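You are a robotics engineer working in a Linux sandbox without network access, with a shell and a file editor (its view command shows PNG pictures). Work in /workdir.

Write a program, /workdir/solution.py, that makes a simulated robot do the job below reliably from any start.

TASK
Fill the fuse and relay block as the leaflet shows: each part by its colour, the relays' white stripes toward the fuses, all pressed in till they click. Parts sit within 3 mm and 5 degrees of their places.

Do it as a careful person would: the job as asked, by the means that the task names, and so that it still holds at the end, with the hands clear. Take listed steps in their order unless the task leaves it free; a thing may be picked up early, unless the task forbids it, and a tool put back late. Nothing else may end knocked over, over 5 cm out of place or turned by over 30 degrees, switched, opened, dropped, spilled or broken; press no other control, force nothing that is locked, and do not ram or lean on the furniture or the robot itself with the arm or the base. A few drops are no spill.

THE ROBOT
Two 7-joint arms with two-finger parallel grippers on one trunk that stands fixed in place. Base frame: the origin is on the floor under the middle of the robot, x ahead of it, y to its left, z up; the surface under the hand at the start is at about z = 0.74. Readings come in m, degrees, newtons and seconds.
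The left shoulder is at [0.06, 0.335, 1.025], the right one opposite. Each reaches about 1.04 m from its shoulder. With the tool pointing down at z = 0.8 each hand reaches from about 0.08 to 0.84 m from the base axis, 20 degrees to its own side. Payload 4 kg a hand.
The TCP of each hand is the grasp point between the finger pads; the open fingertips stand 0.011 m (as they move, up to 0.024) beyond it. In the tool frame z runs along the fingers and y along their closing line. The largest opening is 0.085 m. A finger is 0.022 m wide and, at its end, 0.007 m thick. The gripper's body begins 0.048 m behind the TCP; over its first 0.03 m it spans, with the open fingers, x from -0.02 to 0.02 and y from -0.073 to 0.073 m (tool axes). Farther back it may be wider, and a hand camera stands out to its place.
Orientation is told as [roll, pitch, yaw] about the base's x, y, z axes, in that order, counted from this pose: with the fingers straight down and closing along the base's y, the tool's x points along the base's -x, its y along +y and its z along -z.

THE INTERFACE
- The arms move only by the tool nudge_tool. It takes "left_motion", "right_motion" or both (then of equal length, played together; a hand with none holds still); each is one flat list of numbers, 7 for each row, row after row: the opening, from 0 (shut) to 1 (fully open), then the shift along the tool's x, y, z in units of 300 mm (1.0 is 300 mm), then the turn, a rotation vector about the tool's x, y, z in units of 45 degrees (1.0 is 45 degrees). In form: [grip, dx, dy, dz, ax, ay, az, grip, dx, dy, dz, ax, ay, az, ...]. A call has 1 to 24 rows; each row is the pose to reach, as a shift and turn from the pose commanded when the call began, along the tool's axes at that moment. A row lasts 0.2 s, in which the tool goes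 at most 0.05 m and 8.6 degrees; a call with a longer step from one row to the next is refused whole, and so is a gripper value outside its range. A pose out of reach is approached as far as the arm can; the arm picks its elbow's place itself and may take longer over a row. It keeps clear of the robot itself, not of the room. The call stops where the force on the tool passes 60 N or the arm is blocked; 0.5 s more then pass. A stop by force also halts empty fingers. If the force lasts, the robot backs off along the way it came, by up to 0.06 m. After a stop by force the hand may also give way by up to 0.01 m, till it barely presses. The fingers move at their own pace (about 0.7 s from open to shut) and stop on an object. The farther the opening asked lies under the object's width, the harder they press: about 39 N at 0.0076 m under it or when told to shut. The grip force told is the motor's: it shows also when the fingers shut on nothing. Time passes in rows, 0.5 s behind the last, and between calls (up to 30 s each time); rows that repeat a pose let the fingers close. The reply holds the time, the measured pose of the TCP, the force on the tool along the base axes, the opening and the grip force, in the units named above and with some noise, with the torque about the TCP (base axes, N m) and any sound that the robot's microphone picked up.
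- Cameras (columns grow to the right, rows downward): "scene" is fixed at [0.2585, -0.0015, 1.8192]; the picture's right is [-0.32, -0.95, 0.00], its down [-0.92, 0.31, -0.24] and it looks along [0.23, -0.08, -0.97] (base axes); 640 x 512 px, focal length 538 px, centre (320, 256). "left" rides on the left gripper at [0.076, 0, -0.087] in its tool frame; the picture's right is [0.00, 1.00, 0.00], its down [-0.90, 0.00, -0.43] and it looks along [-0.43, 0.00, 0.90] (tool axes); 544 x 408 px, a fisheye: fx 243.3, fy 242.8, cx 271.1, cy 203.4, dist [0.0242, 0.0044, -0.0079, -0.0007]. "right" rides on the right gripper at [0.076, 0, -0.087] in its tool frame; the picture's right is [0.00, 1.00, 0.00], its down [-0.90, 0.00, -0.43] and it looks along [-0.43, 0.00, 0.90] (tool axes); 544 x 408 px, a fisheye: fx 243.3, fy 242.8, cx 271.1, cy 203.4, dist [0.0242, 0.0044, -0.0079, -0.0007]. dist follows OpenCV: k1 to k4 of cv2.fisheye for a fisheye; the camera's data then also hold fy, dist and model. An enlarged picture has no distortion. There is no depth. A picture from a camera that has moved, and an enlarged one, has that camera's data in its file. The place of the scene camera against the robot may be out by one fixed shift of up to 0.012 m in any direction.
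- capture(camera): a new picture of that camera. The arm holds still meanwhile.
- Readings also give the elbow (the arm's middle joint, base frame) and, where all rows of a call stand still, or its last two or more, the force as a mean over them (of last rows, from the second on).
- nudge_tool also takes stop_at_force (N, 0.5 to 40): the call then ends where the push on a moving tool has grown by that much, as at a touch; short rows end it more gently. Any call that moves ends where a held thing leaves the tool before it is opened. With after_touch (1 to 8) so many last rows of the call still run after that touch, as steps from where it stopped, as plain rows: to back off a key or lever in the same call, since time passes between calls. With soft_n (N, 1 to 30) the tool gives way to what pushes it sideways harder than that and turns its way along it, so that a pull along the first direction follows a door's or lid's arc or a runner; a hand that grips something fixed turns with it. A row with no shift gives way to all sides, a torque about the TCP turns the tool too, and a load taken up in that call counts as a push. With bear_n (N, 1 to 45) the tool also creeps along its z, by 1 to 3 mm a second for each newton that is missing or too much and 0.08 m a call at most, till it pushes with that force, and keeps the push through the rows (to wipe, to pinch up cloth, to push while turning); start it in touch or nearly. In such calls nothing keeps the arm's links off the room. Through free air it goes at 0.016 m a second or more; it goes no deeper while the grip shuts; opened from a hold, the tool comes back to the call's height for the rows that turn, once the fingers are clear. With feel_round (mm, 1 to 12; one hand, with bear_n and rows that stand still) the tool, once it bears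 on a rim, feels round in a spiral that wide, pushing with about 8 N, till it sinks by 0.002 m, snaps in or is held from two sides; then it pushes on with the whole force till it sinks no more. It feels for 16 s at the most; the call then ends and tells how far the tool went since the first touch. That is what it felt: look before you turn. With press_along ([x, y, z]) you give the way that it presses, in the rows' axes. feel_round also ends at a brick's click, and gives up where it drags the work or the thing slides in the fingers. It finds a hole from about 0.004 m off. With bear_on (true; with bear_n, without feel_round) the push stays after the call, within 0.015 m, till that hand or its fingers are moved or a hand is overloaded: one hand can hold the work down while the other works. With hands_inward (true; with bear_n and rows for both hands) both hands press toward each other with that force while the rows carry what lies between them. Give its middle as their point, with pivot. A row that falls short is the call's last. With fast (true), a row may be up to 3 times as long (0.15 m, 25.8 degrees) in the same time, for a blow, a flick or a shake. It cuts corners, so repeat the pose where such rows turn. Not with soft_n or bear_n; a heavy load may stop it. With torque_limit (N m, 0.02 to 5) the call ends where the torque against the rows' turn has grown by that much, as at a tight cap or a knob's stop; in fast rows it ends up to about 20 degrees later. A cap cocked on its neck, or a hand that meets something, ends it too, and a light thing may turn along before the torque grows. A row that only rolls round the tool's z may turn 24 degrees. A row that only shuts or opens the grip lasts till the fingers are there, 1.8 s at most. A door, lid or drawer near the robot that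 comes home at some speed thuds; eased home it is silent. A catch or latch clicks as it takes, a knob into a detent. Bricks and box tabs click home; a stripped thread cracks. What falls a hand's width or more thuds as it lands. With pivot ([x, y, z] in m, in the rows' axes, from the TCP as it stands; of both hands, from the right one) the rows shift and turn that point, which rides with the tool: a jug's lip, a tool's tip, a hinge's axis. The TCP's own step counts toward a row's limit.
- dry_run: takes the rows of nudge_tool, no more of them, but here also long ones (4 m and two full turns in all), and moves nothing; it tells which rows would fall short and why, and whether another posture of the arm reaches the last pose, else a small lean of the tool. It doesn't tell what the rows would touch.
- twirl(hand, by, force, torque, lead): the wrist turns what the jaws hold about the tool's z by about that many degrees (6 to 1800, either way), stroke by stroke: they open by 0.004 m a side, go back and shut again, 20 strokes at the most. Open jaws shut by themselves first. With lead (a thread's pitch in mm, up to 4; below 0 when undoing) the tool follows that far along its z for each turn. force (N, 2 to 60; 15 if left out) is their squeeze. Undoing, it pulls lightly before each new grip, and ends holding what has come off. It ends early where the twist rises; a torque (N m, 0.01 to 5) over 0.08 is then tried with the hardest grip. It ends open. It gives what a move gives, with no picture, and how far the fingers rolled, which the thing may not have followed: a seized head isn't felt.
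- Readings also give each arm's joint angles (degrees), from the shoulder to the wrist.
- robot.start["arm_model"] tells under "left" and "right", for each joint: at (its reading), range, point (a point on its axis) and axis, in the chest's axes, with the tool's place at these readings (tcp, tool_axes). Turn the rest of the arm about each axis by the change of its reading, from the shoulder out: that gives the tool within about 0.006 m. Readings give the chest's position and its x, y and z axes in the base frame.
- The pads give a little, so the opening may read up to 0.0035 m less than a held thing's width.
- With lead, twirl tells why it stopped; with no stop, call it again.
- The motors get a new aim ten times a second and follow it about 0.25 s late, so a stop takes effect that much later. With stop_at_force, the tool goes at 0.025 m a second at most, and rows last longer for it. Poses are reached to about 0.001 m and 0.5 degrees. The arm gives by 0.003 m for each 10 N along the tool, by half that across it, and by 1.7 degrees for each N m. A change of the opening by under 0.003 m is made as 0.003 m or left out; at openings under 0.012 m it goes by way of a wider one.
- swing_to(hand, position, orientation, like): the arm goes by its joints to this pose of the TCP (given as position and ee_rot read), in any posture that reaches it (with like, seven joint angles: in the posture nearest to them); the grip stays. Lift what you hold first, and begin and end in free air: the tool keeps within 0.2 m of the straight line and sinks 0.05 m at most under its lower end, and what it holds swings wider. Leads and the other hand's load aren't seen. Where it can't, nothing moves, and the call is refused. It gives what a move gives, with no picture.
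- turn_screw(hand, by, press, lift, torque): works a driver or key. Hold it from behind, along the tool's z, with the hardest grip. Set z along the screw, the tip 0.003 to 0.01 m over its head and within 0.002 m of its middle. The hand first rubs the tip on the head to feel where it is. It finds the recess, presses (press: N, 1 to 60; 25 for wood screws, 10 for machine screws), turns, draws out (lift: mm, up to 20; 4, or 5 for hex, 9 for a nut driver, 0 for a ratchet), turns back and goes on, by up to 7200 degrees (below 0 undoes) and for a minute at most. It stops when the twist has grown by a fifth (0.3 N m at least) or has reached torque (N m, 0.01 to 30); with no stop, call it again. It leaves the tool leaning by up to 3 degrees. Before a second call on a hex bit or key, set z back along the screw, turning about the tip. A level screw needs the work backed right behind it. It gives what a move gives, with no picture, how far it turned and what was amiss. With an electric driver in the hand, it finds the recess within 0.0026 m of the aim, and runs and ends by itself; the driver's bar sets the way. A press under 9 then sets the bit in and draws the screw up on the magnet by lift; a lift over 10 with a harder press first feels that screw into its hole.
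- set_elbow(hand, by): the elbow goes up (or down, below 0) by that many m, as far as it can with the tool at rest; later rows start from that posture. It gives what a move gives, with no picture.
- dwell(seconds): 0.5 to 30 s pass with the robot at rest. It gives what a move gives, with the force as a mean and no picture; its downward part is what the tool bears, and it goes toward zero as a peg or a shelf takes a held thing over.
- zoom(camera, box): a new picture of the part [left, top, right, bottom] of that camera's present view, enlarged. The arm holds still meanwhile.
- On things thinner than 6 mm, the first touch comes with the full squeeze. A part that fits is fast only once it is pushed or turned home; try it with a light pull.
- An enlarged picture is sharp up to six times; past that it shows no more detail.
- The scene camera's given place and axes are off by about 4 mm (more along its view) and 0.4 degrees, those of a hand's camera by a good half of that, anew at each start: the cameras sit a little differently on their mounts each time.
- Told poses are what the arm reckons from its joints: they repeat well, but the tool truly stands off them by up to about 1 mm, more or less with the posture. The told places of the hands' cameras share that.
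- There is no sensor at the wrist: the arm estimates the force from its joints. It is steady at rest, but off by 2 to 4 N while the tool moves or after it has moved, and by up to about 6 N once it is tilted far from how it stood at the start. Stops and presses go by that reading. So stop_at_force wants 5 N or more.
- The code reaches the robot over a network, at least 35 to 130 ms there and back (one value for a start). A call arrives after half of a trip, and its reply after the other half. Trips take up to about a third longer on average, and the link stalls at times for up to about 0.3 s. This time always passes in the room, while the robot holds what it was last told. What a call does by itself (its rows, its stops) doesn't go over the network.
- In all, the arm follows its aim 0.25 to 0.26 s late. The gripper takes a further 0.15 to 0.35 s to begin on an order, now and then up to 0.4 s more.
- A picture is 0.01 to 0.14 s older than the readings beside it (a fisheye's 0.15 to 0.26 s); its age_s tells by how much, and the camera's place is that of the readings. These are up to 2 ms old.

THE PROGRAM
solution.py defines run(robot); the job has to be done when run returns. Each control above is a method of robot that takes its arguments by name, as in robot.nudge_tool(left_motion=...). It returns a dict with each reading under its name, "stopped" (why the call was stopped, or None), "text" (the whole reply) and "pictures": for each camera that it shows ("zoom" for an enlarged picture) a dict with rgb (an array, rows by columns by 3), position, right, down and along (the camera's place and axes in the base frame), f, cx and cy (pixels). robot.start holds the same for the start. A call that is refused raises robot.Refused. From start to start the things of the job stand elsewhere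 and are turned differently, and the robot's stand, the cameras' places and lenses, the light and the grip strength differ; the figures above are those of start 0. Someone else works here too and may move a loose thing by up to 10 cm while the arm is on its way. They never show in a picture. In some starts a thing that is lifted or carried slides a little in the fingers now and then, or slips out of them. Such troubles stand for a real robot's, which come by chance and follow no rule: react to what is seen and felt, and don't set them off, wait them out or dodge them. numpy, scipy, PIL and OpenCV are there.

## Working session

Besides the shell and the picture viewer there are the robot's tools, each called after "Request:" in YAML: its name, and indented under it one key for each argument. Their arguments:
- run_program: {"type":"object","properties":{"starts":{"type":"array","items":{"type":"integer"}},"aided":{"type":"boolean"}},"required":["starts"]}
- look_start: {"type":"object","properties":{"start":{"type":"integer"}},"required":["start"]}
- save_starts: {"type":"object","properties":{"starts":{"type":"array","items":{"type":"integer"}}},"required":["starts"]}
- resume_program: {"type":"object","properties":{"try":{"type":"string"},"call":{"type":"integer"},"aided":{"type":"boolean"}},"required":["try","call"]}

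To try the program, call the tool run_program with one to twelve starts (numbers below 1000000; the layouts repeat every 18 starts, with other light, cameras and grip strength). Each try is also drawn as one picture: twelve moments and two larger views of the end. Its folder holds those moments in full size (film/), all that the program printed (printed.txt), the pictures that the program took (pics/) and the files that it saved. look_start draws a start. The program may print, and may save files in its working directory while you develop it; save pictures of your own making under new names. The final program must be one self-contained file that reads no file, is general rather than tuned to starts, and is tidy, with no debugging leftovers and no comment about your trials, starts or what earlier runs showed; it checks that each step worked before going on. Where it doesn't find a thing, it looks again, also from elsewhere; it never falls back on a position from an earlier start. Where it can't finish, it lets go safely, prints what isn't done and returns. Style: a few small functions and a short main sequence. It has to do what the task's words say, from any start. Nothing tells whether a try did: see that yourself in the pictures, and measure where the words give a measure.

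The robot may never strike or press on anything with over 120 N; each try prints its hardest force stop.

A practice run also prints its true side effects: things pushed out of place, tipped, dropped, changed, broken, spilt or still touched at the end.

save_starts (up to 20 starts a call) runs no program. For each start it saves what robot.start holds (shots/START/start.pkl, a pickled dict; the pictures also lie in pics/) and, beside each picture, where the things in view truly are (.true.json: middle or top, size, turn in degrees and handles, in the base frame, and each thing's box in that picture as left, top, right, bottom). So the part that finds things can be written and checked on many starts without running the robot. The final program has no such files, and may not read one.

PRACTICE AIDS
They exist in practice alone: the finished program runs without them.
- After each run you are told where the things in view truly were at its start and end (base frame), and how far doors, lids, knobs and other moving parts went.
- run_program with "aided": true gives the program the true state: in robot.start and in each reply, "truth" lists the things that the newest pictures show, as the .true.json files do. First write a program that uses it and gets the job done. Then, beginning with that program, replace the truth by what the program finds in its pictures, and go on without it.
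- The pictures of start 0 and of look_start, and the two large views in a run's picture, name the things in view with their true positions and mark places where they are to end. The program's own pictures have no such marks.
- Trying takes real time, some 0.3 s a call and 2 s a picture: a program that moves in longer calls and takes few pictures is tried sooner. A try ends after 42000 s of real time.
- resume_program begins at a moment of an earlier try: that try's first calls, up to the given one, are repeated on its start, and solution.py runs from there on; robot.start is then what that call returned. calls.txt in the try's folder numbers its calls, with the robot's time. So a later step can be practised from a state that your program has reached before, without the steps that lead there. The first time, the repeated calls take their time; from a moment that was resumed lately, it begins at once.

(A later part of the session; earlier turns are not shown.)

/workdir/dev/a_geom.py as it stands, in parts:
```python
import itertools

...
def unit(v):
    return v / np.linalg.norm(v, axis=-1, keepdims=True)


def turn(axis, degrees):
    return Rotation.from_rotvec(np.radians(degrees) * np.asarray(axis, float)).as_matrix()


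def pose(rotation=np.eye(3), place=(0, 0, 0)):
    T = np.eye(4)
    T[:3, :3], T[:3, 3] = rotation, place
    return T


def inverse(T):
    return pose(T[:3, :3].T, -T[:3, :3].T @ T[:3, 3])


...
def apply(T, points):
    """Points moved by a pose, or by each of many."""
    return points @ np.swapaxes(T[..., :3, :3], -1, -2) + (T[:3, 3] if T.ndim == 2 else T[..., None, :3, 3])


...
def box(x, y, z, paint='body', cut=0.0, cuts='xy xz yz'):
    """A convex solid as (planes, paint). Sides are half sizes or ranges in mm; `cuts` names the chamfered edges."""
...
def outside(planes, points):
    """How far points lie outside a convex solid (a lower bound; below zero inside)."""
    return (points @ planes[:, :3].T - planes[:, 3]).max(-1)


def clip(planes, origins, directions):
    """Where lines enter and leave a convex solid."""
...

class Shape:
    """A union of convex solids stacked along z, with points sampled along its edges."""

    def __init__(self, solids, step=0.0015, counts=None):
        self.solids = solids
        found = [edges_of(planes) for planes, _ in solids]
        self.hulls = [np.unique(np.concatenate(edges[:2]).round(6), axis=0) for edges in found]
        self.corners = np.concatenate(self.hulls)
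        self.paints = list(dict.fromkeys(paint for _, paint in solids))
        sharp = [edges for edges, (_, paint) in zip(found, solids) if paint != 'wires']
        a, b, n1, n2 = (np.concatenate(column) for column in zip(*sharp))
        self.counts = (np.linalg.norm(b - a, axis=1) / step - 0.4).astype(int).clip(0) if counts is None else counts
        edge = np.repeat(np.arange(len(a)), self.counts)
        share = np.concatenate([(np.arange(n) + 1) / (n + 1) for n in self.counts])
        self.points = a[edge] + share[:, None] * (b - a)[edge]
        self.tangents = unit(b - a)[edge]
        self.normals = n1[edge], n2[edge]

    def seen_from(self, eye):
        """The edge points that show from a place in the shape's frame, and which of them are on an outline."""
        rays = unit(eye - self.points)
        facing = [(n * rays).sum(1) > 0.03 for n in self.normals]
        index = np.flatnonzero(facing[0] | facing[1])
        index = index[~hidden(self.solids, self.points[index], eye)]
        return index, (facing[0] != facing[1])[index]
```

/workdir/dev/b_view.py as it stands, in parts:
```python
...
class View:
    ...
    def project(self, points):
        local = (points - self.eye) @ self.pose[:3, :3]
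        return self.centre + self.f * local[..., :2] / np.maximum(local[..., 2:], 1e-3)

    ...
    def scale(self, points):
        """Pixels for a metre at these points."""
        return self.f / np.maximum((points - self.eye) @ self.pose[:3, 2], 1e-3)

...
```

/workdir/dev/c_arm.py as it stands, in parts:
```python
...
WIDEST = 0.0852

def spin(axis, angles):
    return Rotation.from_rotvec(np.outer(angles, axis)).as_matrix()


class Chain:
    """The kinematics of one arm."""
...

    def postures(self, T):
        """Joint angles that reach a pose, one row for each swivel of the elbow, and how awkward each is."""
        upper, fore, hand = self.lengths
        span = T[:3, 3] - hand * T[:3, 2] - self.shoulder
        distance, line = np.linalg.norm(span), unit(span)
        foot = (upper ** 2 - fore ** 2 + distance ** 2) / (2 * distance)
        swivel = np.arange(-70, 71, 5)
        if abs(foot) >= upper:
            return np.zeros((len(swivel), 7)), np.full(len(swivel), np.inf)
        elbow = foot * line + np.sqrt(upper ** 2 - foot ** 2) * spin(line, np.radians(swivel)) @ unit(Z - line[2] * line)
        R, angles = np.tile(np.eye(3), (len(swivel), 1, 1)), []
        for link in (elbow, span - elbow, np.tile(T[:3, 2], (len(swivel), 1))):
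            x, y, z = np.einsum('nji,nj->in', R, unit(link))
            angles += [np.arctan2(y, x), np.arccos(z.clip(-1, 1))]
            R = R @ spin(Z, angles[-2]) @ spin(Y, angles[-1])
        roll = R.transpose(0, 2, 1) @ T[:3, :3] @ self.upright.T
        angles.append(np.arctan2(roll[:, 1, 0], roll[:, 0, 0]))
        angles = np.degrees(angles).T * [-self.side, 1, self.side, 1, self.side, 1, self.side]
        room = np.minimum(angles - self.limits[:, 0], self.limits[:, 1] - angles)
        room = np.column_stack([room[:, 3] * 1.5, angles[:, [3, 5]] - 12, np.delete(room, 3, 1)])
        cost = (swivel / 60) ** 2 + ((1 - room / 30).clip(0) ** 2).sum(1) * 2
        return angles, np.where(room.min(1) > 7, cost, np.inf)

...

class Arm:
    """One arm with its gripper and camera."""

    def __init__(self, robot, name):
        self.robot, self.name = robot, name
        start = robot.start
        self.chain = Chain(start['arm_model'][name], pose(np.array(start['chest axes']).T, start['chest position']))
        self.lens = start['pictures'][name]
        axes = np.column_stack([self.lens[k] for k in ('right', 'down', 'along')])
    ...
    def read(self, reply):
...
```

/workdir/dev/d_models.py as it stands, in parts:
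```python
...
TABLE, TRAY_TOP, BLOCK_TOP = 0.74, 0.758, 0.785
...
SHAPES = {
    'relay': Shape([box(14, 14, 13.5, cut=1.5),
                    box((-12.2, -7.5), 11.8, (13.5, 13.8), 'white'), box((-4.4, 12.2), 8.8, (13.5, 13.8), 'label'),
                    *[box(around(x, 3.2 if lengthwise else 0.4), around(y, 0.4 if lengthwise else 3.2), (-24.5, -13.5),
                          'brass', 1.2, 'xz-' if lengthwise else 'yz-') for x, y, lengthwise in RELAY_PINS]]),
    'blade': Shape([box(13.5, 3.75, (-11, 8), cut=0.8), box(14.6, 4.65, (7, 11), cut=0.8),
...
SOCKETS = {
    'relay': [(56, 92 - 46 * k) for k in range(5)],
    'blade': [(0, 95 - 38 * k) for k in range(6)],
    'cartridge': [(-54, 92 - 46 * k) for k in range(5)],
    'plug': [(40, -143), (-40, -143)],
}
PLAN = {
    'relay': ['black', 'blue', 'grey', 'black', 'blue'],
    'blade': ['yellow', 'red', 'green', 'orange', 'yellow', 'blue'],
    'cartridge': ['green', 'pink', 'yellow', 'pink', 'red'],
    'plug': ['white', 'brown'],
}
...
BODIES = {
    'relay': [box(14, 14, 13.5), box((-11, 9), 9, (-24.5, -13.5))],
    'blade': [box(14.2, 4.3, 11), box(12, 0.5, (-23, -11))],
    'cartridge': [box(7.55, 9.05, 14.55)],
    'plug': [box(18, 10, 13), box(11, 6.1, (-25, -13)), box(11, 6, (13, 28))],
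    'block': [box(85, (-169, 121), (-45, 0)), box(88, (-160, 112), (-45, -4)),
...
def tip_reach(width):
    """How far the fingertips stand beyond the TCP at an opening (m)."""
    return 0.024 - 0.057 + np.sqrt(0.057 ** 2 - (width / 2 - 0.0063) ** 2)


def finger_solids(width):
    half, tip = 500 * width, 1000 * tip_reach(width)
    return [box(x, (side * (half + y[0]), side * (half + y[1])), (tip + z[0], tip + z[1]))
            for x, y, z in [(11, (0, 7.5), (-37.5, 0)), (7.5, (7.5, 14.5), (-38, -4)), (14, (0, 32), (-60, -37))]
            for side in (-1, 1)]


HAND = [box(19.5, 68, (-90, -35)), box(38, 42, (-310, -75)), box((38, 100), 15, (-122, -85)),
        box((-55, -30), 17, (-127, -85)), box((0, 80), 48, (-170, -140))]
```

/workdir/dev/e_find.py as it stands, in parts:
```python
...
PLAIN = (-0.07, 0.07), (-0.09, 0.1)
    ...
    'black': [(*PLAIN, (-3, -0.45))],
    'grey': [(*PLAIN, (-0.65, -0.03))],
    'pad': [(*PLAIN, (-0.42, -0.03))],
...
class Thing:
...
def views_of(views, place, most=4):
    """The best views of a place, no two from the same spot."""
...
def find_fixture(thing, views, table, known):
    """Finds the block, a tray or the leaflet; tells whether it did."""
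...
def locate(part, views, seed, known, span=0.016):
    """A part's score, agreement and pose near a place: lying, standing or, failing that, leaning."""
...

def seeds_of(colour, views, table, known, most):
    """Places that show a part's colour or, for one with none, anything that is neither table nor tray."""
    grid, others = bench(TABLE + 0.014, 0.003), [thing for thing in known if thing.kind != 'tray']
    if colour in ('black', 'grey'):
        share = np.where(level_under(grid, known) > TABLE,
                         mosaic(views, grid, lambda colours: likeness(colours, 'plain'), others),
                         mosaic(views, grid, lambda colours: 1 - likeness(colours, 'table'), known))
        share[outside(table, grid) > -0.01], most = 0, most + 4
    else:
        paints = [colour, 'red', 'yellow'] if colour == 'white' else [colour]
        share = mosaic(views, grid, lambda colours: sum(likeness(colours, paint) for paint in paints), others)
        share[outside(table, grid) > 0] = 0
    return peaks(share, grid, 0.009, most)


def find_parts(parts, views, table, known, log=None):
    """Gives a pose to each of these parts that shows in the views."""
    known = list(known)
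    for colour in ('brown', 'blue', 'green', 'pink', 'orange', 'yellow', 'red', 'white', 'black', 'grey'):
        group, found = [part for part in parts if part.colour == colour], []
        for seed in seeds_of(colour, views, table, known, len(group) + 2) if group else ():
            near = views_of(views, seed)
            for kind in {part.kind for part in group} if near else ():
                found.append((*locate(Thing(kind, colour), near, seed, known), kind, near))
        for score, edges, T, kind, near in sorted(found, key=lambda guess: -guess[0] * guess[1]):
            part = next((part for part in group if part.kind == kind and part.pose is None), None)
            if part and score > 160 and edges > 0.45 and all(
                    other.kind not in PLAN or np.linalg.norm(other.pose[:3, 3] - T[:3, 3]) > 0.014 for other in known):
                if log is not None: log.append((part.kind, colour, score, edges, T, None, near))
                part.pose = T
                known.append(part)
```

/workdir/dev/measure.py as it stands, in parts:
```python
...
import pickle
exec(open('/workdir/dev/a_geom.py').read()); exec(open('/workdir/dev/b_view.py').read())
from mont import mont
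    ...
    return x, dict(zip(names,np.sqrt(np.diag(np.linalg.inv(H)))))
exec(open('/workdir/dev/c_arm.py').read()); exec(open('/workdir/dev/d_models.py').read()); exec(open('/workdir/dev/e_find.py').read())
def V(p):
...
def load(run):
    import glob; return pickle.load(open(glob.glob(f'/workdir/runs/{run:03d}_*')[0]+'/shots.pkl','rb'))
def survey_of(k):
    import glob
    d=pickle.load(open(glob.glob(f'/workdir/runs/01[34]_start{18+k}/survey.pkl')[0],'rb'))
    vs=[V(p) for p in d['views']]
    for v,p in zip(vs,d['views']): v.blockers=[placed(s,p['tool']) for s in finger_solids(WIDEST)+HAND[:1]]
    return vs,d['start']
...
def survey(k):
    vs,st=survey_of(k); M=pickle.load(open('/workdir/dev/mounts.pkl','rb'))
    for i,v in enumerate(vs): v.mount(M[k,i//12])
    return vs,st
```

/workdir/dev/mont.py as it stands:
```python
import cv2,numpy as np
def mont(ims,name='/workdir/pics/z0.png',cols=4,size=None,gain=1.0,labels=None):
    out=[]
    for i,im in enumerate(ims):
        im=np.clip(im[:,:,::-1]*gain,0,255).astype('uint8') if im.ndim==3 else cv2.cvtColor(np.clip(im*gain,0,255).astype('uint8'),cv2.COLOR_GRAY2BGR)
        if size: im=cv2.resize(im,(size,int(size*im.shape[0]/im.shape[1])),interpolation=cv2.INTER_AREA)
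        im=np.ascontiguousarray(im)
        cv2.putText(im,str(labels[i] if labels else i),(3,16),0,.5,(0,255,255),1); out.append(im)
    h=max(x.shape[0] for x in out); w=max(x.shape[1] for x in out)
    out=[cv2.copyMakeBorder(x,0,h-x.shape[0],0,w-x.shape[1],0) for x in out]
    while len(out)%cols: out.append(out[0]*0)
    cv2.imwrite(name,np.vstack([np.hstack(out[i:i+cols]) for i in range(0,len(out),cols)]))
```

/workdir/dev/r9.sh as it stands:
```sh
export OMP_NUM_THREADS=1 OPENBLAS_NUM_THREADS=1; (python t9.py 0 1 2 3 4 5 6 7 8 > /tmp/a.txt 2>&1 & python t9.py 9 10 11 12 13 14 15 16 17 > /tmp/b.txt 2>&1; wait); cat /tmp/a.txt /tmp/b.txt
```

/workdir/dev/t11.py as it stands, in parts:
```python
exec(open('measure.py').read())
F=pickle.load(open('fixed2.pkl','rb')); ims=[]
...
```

View /workdir/pics/z0.png

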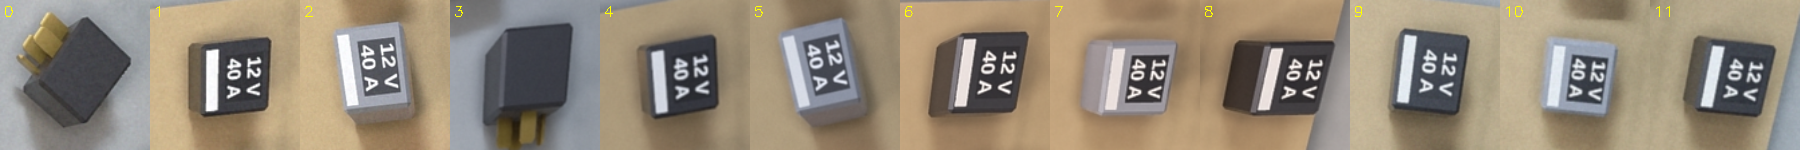

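```bash
cd /workdir/dev; python - <<'E'
s=open('e_find.py').read()
s=s.replace("'grey': [(*PLAIN, (-0.65, -0.03))]","'grey': [(*PLAIN, (-0.5, 0.1))]")
a=s.index('def find_parts(')
s=s[:a]+'''def find_parts(parts, views, table, known, log=None):
    """Gives a pose to each of these parts that shows in the views."""
    known = list(known)
    for colours in ('brown', 'blue', 'green', 'pink', 'orange', 'yellow', 'red', 'white', 'black grey'):
        group, found = [part for part in parts if part.colour in colours.split()], []
        sorts = {(kind, colour) for kind in PLAN for colour in PLAN[kind] if colour in colours.split()}
        for seed in seeds_of(group[0].colour, views, table, known, len(group) + 2) if group else ():
            near = views_of(views, seed)
            if near:
                found.append(max(((*locate(Thing(*sort), near, seed, known), sort, near) for sort in sorts), key=merit))
        for score, edges, T, sort, near in sorted(found, key=merit, reverse=True):
            part = next((part for part in group if (part.kind, part.colour) == sort and part.pose is None), None)
            if part and score > 160 and edges > 0.45 and all(
                    other.kind not in PLAN or np.linalg.norm(other.pose[:3, 3] - T[:3, 3]) > 0.014 for other in known):
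                if log is not None: log.append((*sort, score, edges, T, None, near))
                part.pose = T
                known.append(part)
'''
s=s.replace('''def seeds_of(''','''def merit(guess):
    return guess[0] * guess[1]


def seeds_of(''')
open('e_find.py','w').write(s)
E
bash r9.sh | grep -v '^  '; grep -o '[a-z]*:[0-9]*/0.[45][0-9]' /tmp/a.txt /tmp/b.txt | cut -d: -f2- | tr '\n' ' '; mkdir -p parts; cp /tmp/parts*.pkl parts/
```

```text
0 30 s med 0.6 []
1 32 s med 0.6 []
2 35 s med 0.8 []
3 40 s med 0.7 []
4 37 s med 0.7 ['red cartridge [-0.6  1.1 -2.1] tilt 91/90']
5 36 s med 0.7 []
6 29 s med 0.5 []
7 32 s med 0.7 []
8 39 s med 0.5 []
9 34 s med 0.7 []
10 31 s med 0.7 []
11 38 s med 0.6 ['red blade [-1.9  0.1  0.8] tilt 90/90']
12 38 s med 0.7 []
13 39 s med 0.6 []
14 32 s med 0.6 []
15 33 s med 0.7 []
16 43 s med 0.5 []
17 34 s med 0.8 []
brop:654/0.53 redb:556/0.59 yelb:390/0.58 redb:541/0.55 
```

```bash
cd /workdir/dev; python - <<'E'
s=open('a_geom.py').read()
s=s.replace('''def inverse(T):
    return pose(T[:3, :3].T, -T[:3, :3].T @ T[:3, 3])
''','''def inverse(T):
    return np.linalg.inv(T)
''')
s=s.replace('''class Shape:''','''def clearance(moving, poses, fixed, enough=0.006):
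    """The least gap between boxes carried in each of many poses and fixed boxes; below zero where they overlap."""
    def measures(solids):
        planes = np.array([planes[:6] for planes, _ in solids])
        axes, high, low = planes[:, 1::2, :3], planes[:, 1::2, 3], -planes[:, ::2, 3]
        return axes, np.einsum('ni,nij->nj', (high + low) / 2, axes), (high - low) / 2
    own_axes, own_centres, own_halves = measures(moving)
    centres, gaps = apply(poses, own_centres), np.full(len(poses), enough)
    reach, flat = np.linalg.norm(own_halves, axis=1) + enough, centres.reshape(-1, 3)
    for axes, centre, half in zip(*measures(fixed)):
        offsets = ((flat - centre) @ axes.T).reshape(centres.shape)
        k, j = np.nonzero(((np.abs(offsets) - half).clip(0) ** 2).sum(2) < reach ** 2)
        turned = own_axes[j] @ poses[k, :3, :3].transpose(0, 2, 1) @ axes.T
        crossed = np.cross(turned[:, :, None], np.eye(3)).reshape(-1, 9, 3)
        ways = np.concatenate([turned, np.broadcast_to(np.eye(3), turned.shape), unit(crossed + 1e-9)], 1)
        spans = np.abs(ways) @ half + (np.abs(ways @ turned.transpose(0, 2, 1)) * own_halves[j, None]).sum(2)
        np.minimum.at(gaps, k, (np.abs((ways * offsets[k, j, None]).sum(2)) - spans).max(1))
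    return gaps


class Shape:''')
open('a_geom.py','w').write(s)

s=open('c_arm.py').read()
s=s.replace('''def spin(axis, angles):
    return Rotation.from_rotvec(np.outer(angles, axis)).as_matrix()
''','''def spin(axis, angles):
    """Turns about one axis by many angles (radians)."""
    cross, angles = np.cross(np.eye(3), axis), angles[..., None, None]
    return np.eye(3) + np.sin(angles) * cross + (1 - np.cos(angles)) * (cross @ cross)
''')
a=s.index('    def postures('); b=s.index('class Arm:')
s=s[:a]+'''    def postures(self, poses):
        """Joint angles that reach each pose, one row for each swivel of the elbow, and how awkward each is."""
        upper, fore, hand = self.lengths
        span = (poses[:, :3, 3] - hand * poses[:, :3, 2] - self.shoulder)[:, None]
        distance, way = np.linalg.norm(span, axis=2, keepdims=True), unit(span)
        foot = ((upper ** 2 - fore ** 2 + distance ** 2) / (2 * distance)).clip(-upper, upper)
        swivel, up = np.radians(np.arange(-50, 51, 10))[:, None], unit(Z - way[..., 2:] * way)
        elbow = foot * way + np.sqrt(upper ** 2 - foot ** 2) * (np.cos(swivel) * up + np.sin(swivel) * np.cross(way, up))
        R, angles = np.eye(3), []
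        for link in (elbow, span - elbow, poses[:, None, :3, 2]):
            x, y, z = np.moveaxis((unit(link)[..., None, :] @ R)[..., 0, :], -1, 0)
            angles += [np.arctan2(y, x), np.arccos(z.clip(-1, 1))]
            R = R @ spin(Z, angles[-2]) @ spin(Y, angles[-1])
        roll = np.swapaxes(R, -1, -2) @ poses[:, None, :3, :3] @ self.upright.T
        angles.append(np.arctan2(roll[..., 1, 0], roll[..., 0, 0]))
        angles = np.degrees(np.stack(angles, -1)) * [-self.side, 1, self.side, 1, self.side, 1, self.side]
        room = np.minimum(angles - self.limits[:, 0], self.limits[:, 1] - angles)
        room[..., 3] *= 1.5
        room[..., [3, 5]] = np.minimum(room[..., [3, 5]], angles[..., [3, 5]] - 12)
        cost = swivel[:, 0] ** 2 + 2 * ((1 - room / 30).clip(0) ** 2).sum(-1)
        return angles, np.where(room.min(-1) > 7, cost, np.inf)

    def strain(self, poses, lift):
        """How awkward it is to reach each pose and to rise from it."""
        (low, cost), (high, more) = self.postures(poses), self.postures(pose(place=lift * Z) @ poses)
        return np.where(np.abs(high - low).max(-1) < 70, np.maximum(cost, more), np.inf).min(1)

    def posture(self, T):
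        angles, cost = self.postures(T[None])
        return angles[0, cost.argmin()]


'''+s[b:]
open('c_arm.py','w').write(s)

s=open('d_models.py').read()
a=s.index('def finger_solids')
s=s[:a]+'''def hand_solids(width, spread=0.0):
    """Boxes round the gripper, with the fingers anywhere between an opening and `spread` wider on each side."""
    half, tip, more = 500 * width, 1000 * tip_reach(width), 1000 * spread
    fingers = [box(x, (side * (half + y[0]), side * (half + y[1] + more)), (tip + z[0], tip + z[1]))
               for x, y, z in [(11, (0, 7.5), (-37.5, 0)), (7.5, (7.5, 14.5), (-38, -4)), (14, (0, 32), (-60, -37))]
               for side in (-1, 1)]
    return fingers + [box(19.5, 68, (-90, -35)), box(38, 40, (-190, -75)), box(45, 45, (-370, -190)),
                      box((38, 100), 15, (-122, -85)), box((-55, -30), 17, (-127, -85)), box((0, 80), 48, (-170, -140))]
'''
s=s.replace("'blade': [box(14.2, 4.3, 11)","'blade': [box(14.2, 4.4, 11)")
open('d_models.py','w').write(s)
s=open('measure.py').read()
s=s.replace("finger_solids(WIDEST)+HAND[:1]","hand_solids(WIDEST)[:7]").replace("e_find.py').read())","e_find.py').read()); exec(open('/workdir/dev/f_plan.py').read())")
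open('measure.py','w').write(s)
s=open('a_geom.py').read().replace('import itertools','import functools\nimport itertools'); open('a_geom.py','w').write(s)
E
cat > f_plan.py <<'E'


# ---------------------------------------------------------------- planning grasps

SPREAD = 0.002
REGRASP = 6.0
SEAT_HEIGHTS = {'relay': 0.0135, 'blade': 0.011, 'cartridge': 0.0035, 'plug': 0.013}
PIN_GRIPS = {'relay': 0.011, 'blade': 0.012, 'cartridge': 0.0}
STABLE = {'relay': [(0, 0), (90, 0), (90, 90), (90, 180), (90, 270)], 'blade': [(90, 90), (90, 270)],
          'cartridge': [(0, 0), (90, 0), (90, 90), (90, 180), (90, 270)], 'plug': [(90, 90), (90, 270)]}
FURNITURE = [box((200, 1100), 700, (640, 740)), box((-200, 170), 450, (0, 1100))]


class Grasps:
    """Ways to hold a part: the tool's poses in the part's frame, the widths held and a cost for a poor hold."""

    def __init__(self, poses, widths, flaws):
        self.poses, self.widths, self.flaws = np.array(poses), np.array(widths), np.array(flaws)
        turns = self.poses[:, :3, :3].reshape(-1, 9).round(4) + 0
        _, self.samples, self.sample_of = np.unique(turns, axis=0, return_index=True, return_inverse=True)


def overlap(kind, grasp, width):
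    """The area (mm²) on which a pad meets a part's body, and how far (mm) its middle lies off the body's."""
    half = BODIES[kind][0][0][1::2, 3].copy()
    closing = np.abs(grasp[:3, 1]).argmax()
    steps = [np.linspace(-0.95, 0.95, 20) * h if k != closing else [0] for k, h in enumerate(half)]
    face = np.stack(np.meshgrid(*steps), -1).reshape(-1, 3)
    x, _, z = apply(inverse(grasp), face).T
    held = face[(np.abs(x) < 0.011) & (z < tip_reach(width)) & (z > tip_reach(width) - 0.0375)]
    return len(held) * 1e4 * half.prod() / half[closing], 1000 * np.linalg.norm(held.sum(0) * [1, 1, 0.3]) / max(len(held), 1)


@functools.cache
def grasps_of(kind):
    half, found = BODIES[kind][0][0][1::2, 3], []
    for closing, angle in itertools.product(range(3 if kind in PIN_GRIPS else 2), np.arange(0, 360, 7.5)):
        pins = PIN_GRIPS[kind] if closing == 2 else 0
        width, y = 2 * half[closing] + pins, np.eye(3)[closing]
        z = turn(y, angle) @ np.roll(y, 1)
        x, sides = np.cross(y, z), np.delete(np.eye(3), closing, 0)
        tips = [np.append(np.sign(z @ side + 1e-6) * (half @ side - 0.011 * abs(x @ side) - depths), 0)
                for side in sides for depths in [np.array([-7, -3, 1.2, 3.5, 6.5, 9.5, 13, 17]) / 1000]]
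        for tip in itertools.product(*tips):
            grasp = pose(np.column_stack([x, y, z]), tip @ sides - tip_reach(width) * z - pins / 2 * y)
            area, off = overlap(kind, grasp, width)
            if area > 30 and apply(inverse(grasp), SHAPES[kind].corners)[:, 2].min() > -0.033:
                flaw = 100 / area + off / 8 + 400 * pins
                found += [(grasp, width, flaw), (grasp @ pose(turn(Z, 180)), width, flaw)]
    return Grasps(*zip(*found))


def grasp_costs(grasps, places, arm, obstacles, squeeze=0.0):
    """The cost of each grasp with the part in each place; infinite where the hand collides or cannot reach."""
    samples = (places[:, None] @ grasps.poses[grasps.samples]).reshape(-1, 4, 4)
    slope = -samples[:, 2, 2]
    usable = (slope > 0.33) & (np.abs(samples[:, 2, 1]) < 0.75) & (samples[:, 1, 3] * arm.chain.side > -0.3)
    strain = np.full(len(samples), np.inf)
    strain[usable] = arm.chain.strain(samples[usable], 0.12) + 1 - slope[usable] + np.abs(samples[usable, 2, 1])
    costs = strain.reshape(len(places), -1)[:, grasps.sample_of].astype(np.float32)
    for width in np.unique(grasps.widths):
        k, j = np.nonzero(np.isfinite(costs) & (grasps.widths == width))
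        tools = places[k] @ grasps.poses[j]
        tips = tools[:, 2, 3] + tip_reach(width) * tools[:, 2, 2] - 0.011 * np.abs(tools[:, 2, 0])
        gaps = np.full(len(k), -1.0)
        gaps[tips > TABLE] = clearance(hand_solids(width, SPREAD), tools[tips > TABLE], obstacles) + squeeze
        costs[k, j] += np.where(gaps > 0.0004, 0.0006 / gaps.clip(0.0004), np.inf)
    return costs


def seats_of(kind, number, block):
    place = (*np.divide(SOCKETS[kind][number], 1000), SEAT_HEIGHTS[kind])
    return np.array([block.pose @ pose(turn(Z, yaw), place) for yaw in ((0,) if kind == 'relay' else (0, 180))])


def staging_places(kind, things, table):
    """Poses in which a part can be set down on free spots of the table, to be taken anew."""
    solids, places = [solid for thing in things for solid in thing.solids()], []
    for y in (-0.3, -0.15, 0, 0.15, 0.3):
        spots = np.array([(x, y + dy, TABLE + 0.002) for x in np.arange(0.35, 0.56, 0.02) for dy in (-0.05, -0.025, 0, 0.025, 0.05)])
        room = np.min([outside(planes, spots) for planes in [planes for planes, _ in solids]], 0)
        room = np.minimum(room, -outside(table, spots) - 0.01)
        best = (room.clip(0, 0.07) - 0.1 * np.abs(spots[:, 0] - 0.42) - 0.05 * np.abs(spots[:, 1] - y)).argmax()
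        for (tilt, roll), yaw in itertools.product(STABLE[kind] if room[best] > 0.036 else (), range(0, 360, 30)):
            R = turn(Z, yaw) @ turn(Y, tilt) @ turn(Z, roll)
            places.append(pose(R, (*spots[best, :2], TABLE - (SHAPES[kind].corners @ R[2]).min())))
    return np.array(places).reshape(-1, 4, 4)


def plan(part, seats, arms, things, table, squeeze=0.0):
    """The first step of the cheapest way to a seat: cost, arm, grasp's number and the place to carry the part to."""
    grasps = grasps_of(part.kind)
    obstacles = FURNITURE + [solid for thing in things for solid in thing.solids()]

    def costs(places, squeeze=0.0):
        return np.stack([grasp_costs(grasps, places, arm, obstacles, squeeze) for arm in arms], 1)
    take = costs(part.pose[None], squeeze)[0] + grasps.flaws
    places, put = seats, costs(seats) + grasps.flaws
    if (take + put).min() > REGRASP + 4 and np.isfinite(take).any():
        stops = staging_places(part.kind, things, table)
        stop = costs(stops)
        onward = put
        for _ in range(2):
            rest = (stop + grasps.flaws + onward.min(0)).min((1, 2)) + REGRASP
            onward = np.concatenate([put, stop + rest[:, None, None]])
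        places, put = np.concatenate([seats, stops]), onward
    place, arm, grasp = np.unravel_index((take + put).argmin(), put.shape)
    return (take + put).min(), arms[arm], grasp, places[place], place < len(seats)
E
cat > t12.py <<'E'
exec(open('measure.py').read())
import time,sys,types
F=pickle.load(open('fixed2.pkl','rb'))
def tl(T): return f"{np.degrees(np.arccos(-T[2,2])):.0f}"
for kind in PLAN:
    t0=time.time(); g=grasps_of(kind); print(kind,len(g.poses),len(g.samples),round(time.time()-t0,1),end='; ')
print()
for k in map(int,sys.argv[1:]):
    st=pickle.load(open(__import__('glob').glob(f'/workdir/runs/01[34]_start{18+k}/survey.pkl')[0],'rb'))['start']
    arms=[types.SimpleNamespace(name=n,chain=Chain(st['arm_model'][n],pose(np.array(st['chest axes']).T,st['chest position']))) for n in('left','right')]
    fx=[Thing(*t) for t in F[k][0]]; parts=[Thing(*t) for t in pickle.load(open(f'parts/parts{k}.pkl','rb'))]; t0=time.time(); out=[]
    for kind in PLAN:
        for n,p in enumerate([p for p in parts if p.kind==kind]):
            seats=seats_of(kind,n,fx[0]); s=p.colour[:3]+kind[0]+':'
            for i in range(4):
                c,A,j,T,done=plan(p,seats,arms,fx+[q for q in parts if q is not p],F[k][1])
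                if not np.isfinite(c): s+='NONE'; break
                G=grasps_of(kind).poses[j]; s+=f"{A.name[0]}{'xyz'[np.abs(G[:3,1]).argmax()]}{tl(p.pose@G)}>{tl(T@G)}({c:.0f})"; p.pose=T
                if done: break
            p.pose=seats[0]; out.append(s)
    print(k,round(time.time()-t0),'s',' '.join(out),flush=True)
E
export OMP_NUM_THREADS=1 OPENBLAS_NUM_THREADS=1; timeout 500 python t12.py 0 4
```

```text
relay 23240 288 1.1; blade 14680 288 0.9; cartridge 16940 288 1.0; plug 14616 192 0.7; 
0 232 s blar:lx1>0(1) blur:lx8>8(1) grer:lx15>15(1) blar:lx30>60(9)rx0>0(1) blur:lx0>0(9)rx22>67(2) yelb:rx46>45(8) redb:rx2>0(13)lx68>23(5) greb:rx2>0(13)lx68>23(5) orab:ry0>0(1) yelb:ry0>0(1) blub:lx8>8(13)rx22>67(5) grec:ry60>30(4) pinc:ry30>60(10)rx0>0(2) yelc:rz8>8(12)ly67>22(4) pinc:ry22>68(10)lx0>0(2) redc:ry67>23(4) whip:rx1>0(10)rx22>67(3) brop:lx39>53(3)
4 197 s blar:lx8>8(9)rx22>68(2) blur:lx53>38(9)lx8>7(1) grer:lx15>15(1) blar:lx23>22(1) blur:lx22>68(9)rx15>15(1) yelb:rx62>30(6) redb:rx11>8(13)lx68>22(5) greb:NONE orab:rx61>30(5) yelb:ry0>0(1) blub:rx1>0(12)rx22>68(5) grec:ry22>67(4) pinc:ry1>0(11)ry22>67(4) yelc:ly23>67(4) pinc:ry68>22(4) redc:ry24>67(5) whip:lx46>45(3) brop:rx22>68(3)
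```

```bash
cd /workdir/dev; python - <<'E'
s=open('f_plan.py').read()
a=s.index('def grasp_costs('); b=s.index('def seats_of')
s=s[:a]+'''def grasp_costs(grasps, places, arm, obstacles, rough=False):
    """The cost of each grasp with the part in each place; infinite where the hand collides or cannot reach.

    With `rough`, one grasp stands for all that are turned alike when the obstacles are checked."""
    samples = places[:, None] @ grasps.poses[grasps.samples]
    slope, skew = -samples[..., 2, 2], np.abs(samples[..., 2, 1])
    usable = (slope > 0.33) & (skew < 0.75) & (samples[..., 1, 3] * arm.chain.side > -0.3)
    strain = np.full(usable.shape, np.inf, np.float32)
    strain[usable] = arm.chain.strain(samples[usable], 0.12) + (1 - slope + skew)[usable]
    if rough:
        usable = np.isfinite(strain)
        strain[usable] += np.where(clearance(hand_solids(0.04), samples[usable], obstacles) > 0.005, 0, np.inf)
    costs = strain[:, grasps.sample_of]
    heights, height_of = np.unique(places[:, 2].round(5) + 0, axis=0, return_inverse=True)
    for width in np.unique(grasps.widths):
        hand, same = hand_solids(width, SPREAD), np.flatnonzero(grasps.widths == width)
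        corners = np.column_stack([Shape(hand, 1).corners, np.ones(8 * len(hand))])
        gaps = ((heights @ grasps.poses[same]) @ corners.T).min(-1).T.astype(np.float32)[height_of] - TABLE
        if not rough:
            k, j = np.nonzero(np.isfinite(costs[:, same]) & (gaps > 0))
            gaps[k, j] = np.minimum(gaps[k, j], clearance(hand, places[k] @ grasps.poses[same[j]], obstacles))
        costs[:, same] += np.where(gaps > 0.0004, 0.0006 / gaps.clip(0.0004, 0.006), np.inf)
    return costs


'''+s[b:]
s=s.replace("FURNITURE = [box((200, 1100), 700, (640, 740)), box((-200, 170), 450, (0, 1100))]","TRUNK = box((-200, 170), 450, (0, 1100))").replace("FURNITURE +","[TRUNK] +")
s=s.replace("table, squeeze=0.0)","table)").replace("def costs(places, squeeze=0.0)","def costs(places, rough=False)").replace("obstacles, squeeze)","obstacles, rough)").replace("costs(part.pose[None], squeeze)","costs(part.pose[None])").replace("stop = costs(stops)","stop = costs(stops, rough=True)")
open('f_plan.py','w').write(s)
s=open('d_models.py').read()
s=s.replace("box(38, 40, (-190, -75))","box(41, 41, (-190, -75))").replace("box((38, 100), 15, (-122, -85)), box((-55, -30), 17, (-127, -85))","box((38, 103), 17, (-122, -82)), box((-58, -30), 19, (-127, -82))")
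open('d_models.py','w').write(s)
E
cat > r12.sh <<'E'
export OMP_NUM_THREADS=1 OPENBLAS_NUM_THREADS=1; (python t12.py 0 1 2 3 4 5 6 7 8 > /tmp/a.txt 2>&1 & python t12.py 9 10 11 12 13 14 15 16 17 > /tmp/b.txt 2>&1; wait); cat /tmp/a.txt /tmp/b.txt | grep -v ^relay
E
timeout 570 bash r12.sh
```

```text
0 29 s blar:lx1>0(1) blur:lx8>8(1) grer:lx15>15(1) blar:lx30>60(9)rx0>0(1) blur:lx0>0(9)rx22>67(2) yelb:rx46>45(8) redb:rx2>0(13)lx60>30(5) greb:rx2>0(13)lx60>30(5) orab:ry0>0(1) yelb:ry0>0(1) blub:lx8>8(13)rx22>67(5) grec:ry60>30(4) pinc:ly30>60(10)rx0>0(2) yelc:rz8>8(12)ly60>30(4) pinc:ry29>60(10)lx0>0(2) redc:ry67>23(4) whip:rx1>0(10)rx22>67(3) brop:lx39>53(3)
1 19 s blar:lx21>68(4) blur:lx22>68(9)lx0>0(1) grer:lx0>0(1) blar:lx44>45(10)lx0>0(1) blur:lx1>0(1) yelb:rx63>30(6) redb:rx60>30(8) greb:rx10>8(13)rx60>30(5) orab:rx54>38(6) yelb:ry0>0(1) blub:ly0>0(1) grec:ry38>52(9) pinc:ly30>60(11)lx0>0(2) yelc:ly38>52(5) pinc:ly46>45(5) redc:lx0>0(2) whip:lx53>37(3) brop:lx1>0(10)lx37>52(3)
2 15 s blar:lx53>38(3) blur:lx0>0(9)rx30>60(2) grer:lx0>0(1) blar:lx0>0(1) blur:lx15>15(9)rx22>68(2) yelb:ry23>22(2) redb:ry15>15(1) greb:ry7>7(1) orab:rx53>38(6) yelb:ry1>0(1) blub:ry1>0(1) grec:ry60>30(4) pinc:ly53>37(5) yelc:rx37>53(4) pinc:ry37>52(4) redc:ry45>45(5) whip:rx23>68(3) brop:lx23>67(6)
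3 30 s blar:lx52>37(3) blur:lx0>0(9)rx30>60(2) grer:lx0>0(1) blar:lx52>38(9)lx0>0(1) blur:lx8>8(9)rx22>67(2) yelb:rx54>37(6) redb:rz19>15(19)rx60>30(5) greb:rx1>0(13)rx60>30(5) orab:rx1>0(13)rx60>30(5) yelb:ry1>0(1) blub:lx1>0(13)rx22>67(5) grec:ry37>52(6) pinc:lx1>0(11)lx52>38(4) yelc:ly52>37(5) pinc:ly53>37(5) redc:lz6>8(11)rx60>30(4) whip:NONE brop:lx45>45(3)
4 21 s blar:lx8>8(9)rx30>60(2) blur:lx53>38(9)lx8>7(1) grer:lx15>15(1) blar:lx23>22(1) blur:lx22>68(9)rx15>15(1) yelb:rx62>30(6) redb:rx11>8(13)rx60>30(5) greb:NONE orab:rx61>30(5) yelb:ry0>0(1) blub:rx1>0(12)rx22>68(5) grec:ry22>67(4) pinc:ry1>0(11)ry22>67(4) yelc:ly23>67(4) pinc:ry68>22(4) redc:ry24>67(5) whip:lx46>45(3) brop:rx22>68(3)
5 17 s blar:lx1>0(1) blur:lx0>0(1) grer:lx0>0(1) blar:lx1>0(1) blur:lx14>15(1) yelb:rx6>8(13)lx22>67(5) redb:rx45>45(6) greb:ry1>0(1) orab:ry0>0(1) yelb:ry0>0(1) blub:NONE grec:ry61>30(5) pinc:ly45>45(4) yelc:ry3>0(11)ly60>30(4) pinc:lz1>0(11)ly37>53(4) redc:ry37>53(6) whip:rx29>68(3) brop:lx6>8(10)rx37>53(3)
6 25 s blar:lx45>45(8)lx0>0(1) blur:lx45>45(9)rx8>8(1) grer:lx14>15(1) blar:lx22>22(1) blur:lx7>8(9)rx22>68(2) yelb:ry0>0(1) redb:rx58>30(6) greb:ry1>0(1) orab:rx60>30(5) yelb:ry1>0(1) blub:ry0>0(1) grec:ry38>52(5) pinc:ry8>8(11)ry60>30(4) yelc:ry53>37(5) pinc:ry21>30(12)ly60>30(4) redc:ry23>68(11)lx0>0(2) whip:rx45>45(3) brop:lx38>52(3)
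7 20 s blar:lx30>60(9)lx0>0(1) blur:lx44>45(9)lx8>7(1) grer:lx15>15(1) blar:lx22>22(1) blur:lx45>45(9)ry8>7(1) yelb:ry22>22(2) redb:ry15>15(1) greb:rx17>15(13)rx60>30(5) orab:rx1>0(13)rx60>30(5) yelb:ry0>0(1) blub:ry1>0(1) grec:rx46>45(6) pinc:rz7>8(11)ry22>67(4) yelc:ly23>67(4) pinc:lx1>0(2) redc:ry22>67(4) whip:lx61>30(3) brop:lx0>0(10)rx22>68(3)
8 18 s blar:lx2>0(1) blur:lx7>8(1) grer:lx14>15(1) blar:lx22>23(1) blur:lx30>30(1) yelb:ry0>0(1) redb:rx2>0(13)lx60>30(5) greb:ry0>0(1) orab:ry0>0(1) yelb:ry1>0(1) blub:rz16>15(18)rx22>67(5) grec:ry59>30(5) pinc:ry61>30(5) yelc:ly47>45(5) pinc:rz14>15(16)ly60>30(4) redc:ry22>68(11)lx0>0(2) whip:rx22>67(3) brop:lx28>60(3)
9 28 s blar:lx1>0(1) blur:lx53>38(9)lx8>7(1) grer:lx15>15(1) blar:lx22>22(1) blur:lx0>0(10)rx22>68(2) yelb:lx33>60(9) redb:NONE greb:rz7>8(18)lx60>30(5) orab:rx61>30(5) yelb:ry0>0(1) blub:ry0>0(1) grec:ry23>67(4) pinc:ry1>0(11)ry22>67(4) yelc:ly33>60(10)lx0>0(2) pinc:lz1>0(11)lx60>30(4) redc:rz1>0(12)ry22>67(4) whip:rx23>68(3) brop:lx15>15(10)rx22>68(3)
10 30 s blar:lx1>0(1) blur:lx30>30(10)rx30>60(2) grer:lx15>15(1) blar:lx22>68(9)rx0>0(1) blur:lx15>15(9)rx22>67(2) yelb:rx53>37(6) redb:ry0>0(1) greb:rx1>0(13)rx52>37(6) orab:rx66>22(5) yelb:ry1>0(1) blub:ry0>0(1) grec:ry61>30(5) pinc:rz0>0(12)rx52>37(4) yelc:ry2>0(12)ry52>37(4) pinc:ry53>37(5) redc:ry31>60(11)lx0>0(2) whip:rx23>67(3) brop:lx22>23(10)rx37>52(3)
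11 19 s blar:lx0>0(1) blur:lz15>15(14)rx30>60(2) grer:lx7>7(1) blar:lx15>15(1) blur:lx23>22(11)rx22>68(2) yelb:ly45>45(2) redb:rx23>23(14)rx60>30(5) greb:rx54>38(6) orab:rx1>0(13)rx60>30(5) yelb:ry8>7(1) blub:ry0>0(1) grec:ry23>67(4) pinc:ry23>67(4) yelc:lx37>52(4) pinc:ly7>8(12)ly22>67(4) redc:ry23>67(4) whip:lx45>45(3) brop:lx38>52(3)
12 20 s blar:ly1>0(1) blur:lx22>23(10)rx30>60(2) grer:lx0>0(1) blar:lx0>0(1) blur:lx7>8(9)rx22>68(2) yelb:ry14>15(1) redb:rx60>30(5) greb:rx1>0(13)lx60>30(5) orab:ry1>0(1) yelb:ry0>0(1) blub:rx23>68(5) grec:rx45>45(12)rx45>45(4) pinc:ry53>37(5) yelc:ly38>52(6) pinc:ly53>37(5) redc:ry37>52(5) whip:lx1>0(10)rx22>68(3) brop:lx8>8(13)rx37>53(3)
13 27 s blar:lx1>0(9)rx30>60(2) blur:lz16>15(14)rx30>60(2) grer:lx14>15(1) blar:lx1>0(9)rx30>60(2) blur:rx30>30(1) yelb:rz0>0(17)lx22>68(5) redb:rx1>0(13)rx60>30(5) greb:rz7>8(18)rx60>30(5) orab:rx2>0(13)lx60>30(6) yelb:ry0>0(1) blub:lz2>0(17)rx22>67(5) grec:ry37>52(5) pinc:ly54>37(5) yelc:ly37>52(6) pinc:lx29>60(13)rx45>45(4) redc:ry38>52(6) whip:rx24>67(3) brop:rx23>67(3)
14 18 s blar:lx1>0(1) blur:lx22>23(10)rx30>60(2) grer:lx15>15(1) blar:lx24>22(1) blur:lx30>30(1) yelb:ry15>15(2) redb:rz8>8(18)rx60>30(5) greb:ry7>7(1) orab:rx52>38(7) yelb:ry1>0(1) blub:ry0>0(1) grec:rx67>22(12)lx22>67(4) pinc:ly23>67(4) yelc:ly22>67(4) pinc:ly42>8(12)ly22>67(4) redc:rx0>0(2) whip:rx31>30(11)rx22>68(3) brop:lx27>60(4)
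15 21 s blar:lx60>30(3) blur:lx1>0(1) grer:lx0>0(1) blar:lx0>0(1) blur:rx23>68(5) yelb:ry15>15(1) redb:rx1>0(13)rx60>30(5) greb:rx35>53(6) orab:ry0>0(1) yelb:ry0>0(1) blub:lx0>0(12)rx22>68(5) grec:ry38>52(5) pinc:lz2>0(12)ry60>30(4) yelc:ly40>52(5) pinc:rz23>23(12)ly60>30(4) redc:rz9>8(11)ly60>30(4) whip:lx9>8(10)rx22>68(3) brop:lx45>45(3)
16 29 s blar:lz23>22(14)rx30>60(2) blur:lx0>0(1) grer:lx1>0(1) blar:lx38>52(8)lx0>0(1) blur:lx0>0(10)rx22>68(2) yelb:rx52>38(6) redb:rx0>0(13)lx60>30(5) greb:rx10>8(13)rx60>30(5) orab:rx50>38(6) yelb:ry0>0(1) blub:rz2>0(18)rx22>68(5) grec:ry8>8(12)ry60>30(4) pinc:ry23>68(10)lx0>0(2) yelc:lx38>52(4) pinc:rz21>45(13)lx52>37(4) redc:ry53>37(5) whip:rx23>68(3) brop:lx38>52(3)
17 29 s blar:lx53>37(4) blur:lx7>8(9)rx30>60(2) grer:lx0>0(1) blar:lx0>0(1) blur:lx38>52(8)lx0>0(1) yelb:rx15>15(13)lx22>68(5) redb:rx7>8(13)rx60>30(5) greb:rx1>0(13)rx60>30(5) orab:rx60>30(5) yelb:ry1>0(1) blub:rz8>8(18)rx22>67(5) grec:rx60>30(4) pinc:lz3>0(11)ry60>30(4) yelc:lz9>8(11)lx45>45(4) pinc:ly30>60(10)rx0>0(2) redc:lz7>8(12)ly60>30(4) whip:rx22>67(3) brop:rx30>60(3)
```

```bash
cd /workdir/dev
cat > t13.py <<'E'
exec(open('measure.py').read())
ims=[]
for k,kind,c in ((3,'plug','white'),(4,'blade','green'),(5,'blade','blue'),(9,'blade','red')):
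    vs,_=survey(k); T=[t[2] for t in pickle.load(open(f'parts/parts{k}.pkl','rb')) if t[:2]==(kind,c)][0]; print(k,T[:3,3].round(4),T[:3,2].round(2),T[:3,1].round(2))
    for v in (views_of(vs,T[:3,3])*2)[:2]:
        cc=v.project(T[:3,3]).astype(int); r=int(.06*v.scale(T[:3,3])); im=cv2.copyMakeBorder(v.rgb,r,r,r,r,0); ims.append(cv2.resize(im[cc[1]:cc[1]+2*r,cc[0]:cc[0]+2*r],(330,330),interpolation=cv2.INTER_CUBIC))
mont(ims,cols=4,gain=1.3)
E
python t13.py
```

```text
3 [0.4734 0.1267 0.7506] [-0.39 -0.92 -0.01] [-0.   -0.01  1.  ]
4 [ 0.681  -0.155   0.7451] [-0.31  0.95  0.04] [ 0.01 -0.04  1.  ]
5 [ 0.5952 -0.1482  0.7447] [-0.91 -0.41  0.01] [ 0.01 -0.    1.  ]
9 [ 0.8675 -0.307   0.7448] [-0.24 -0.97 -0.01] [ 0.   -0.01  1.  ]
```

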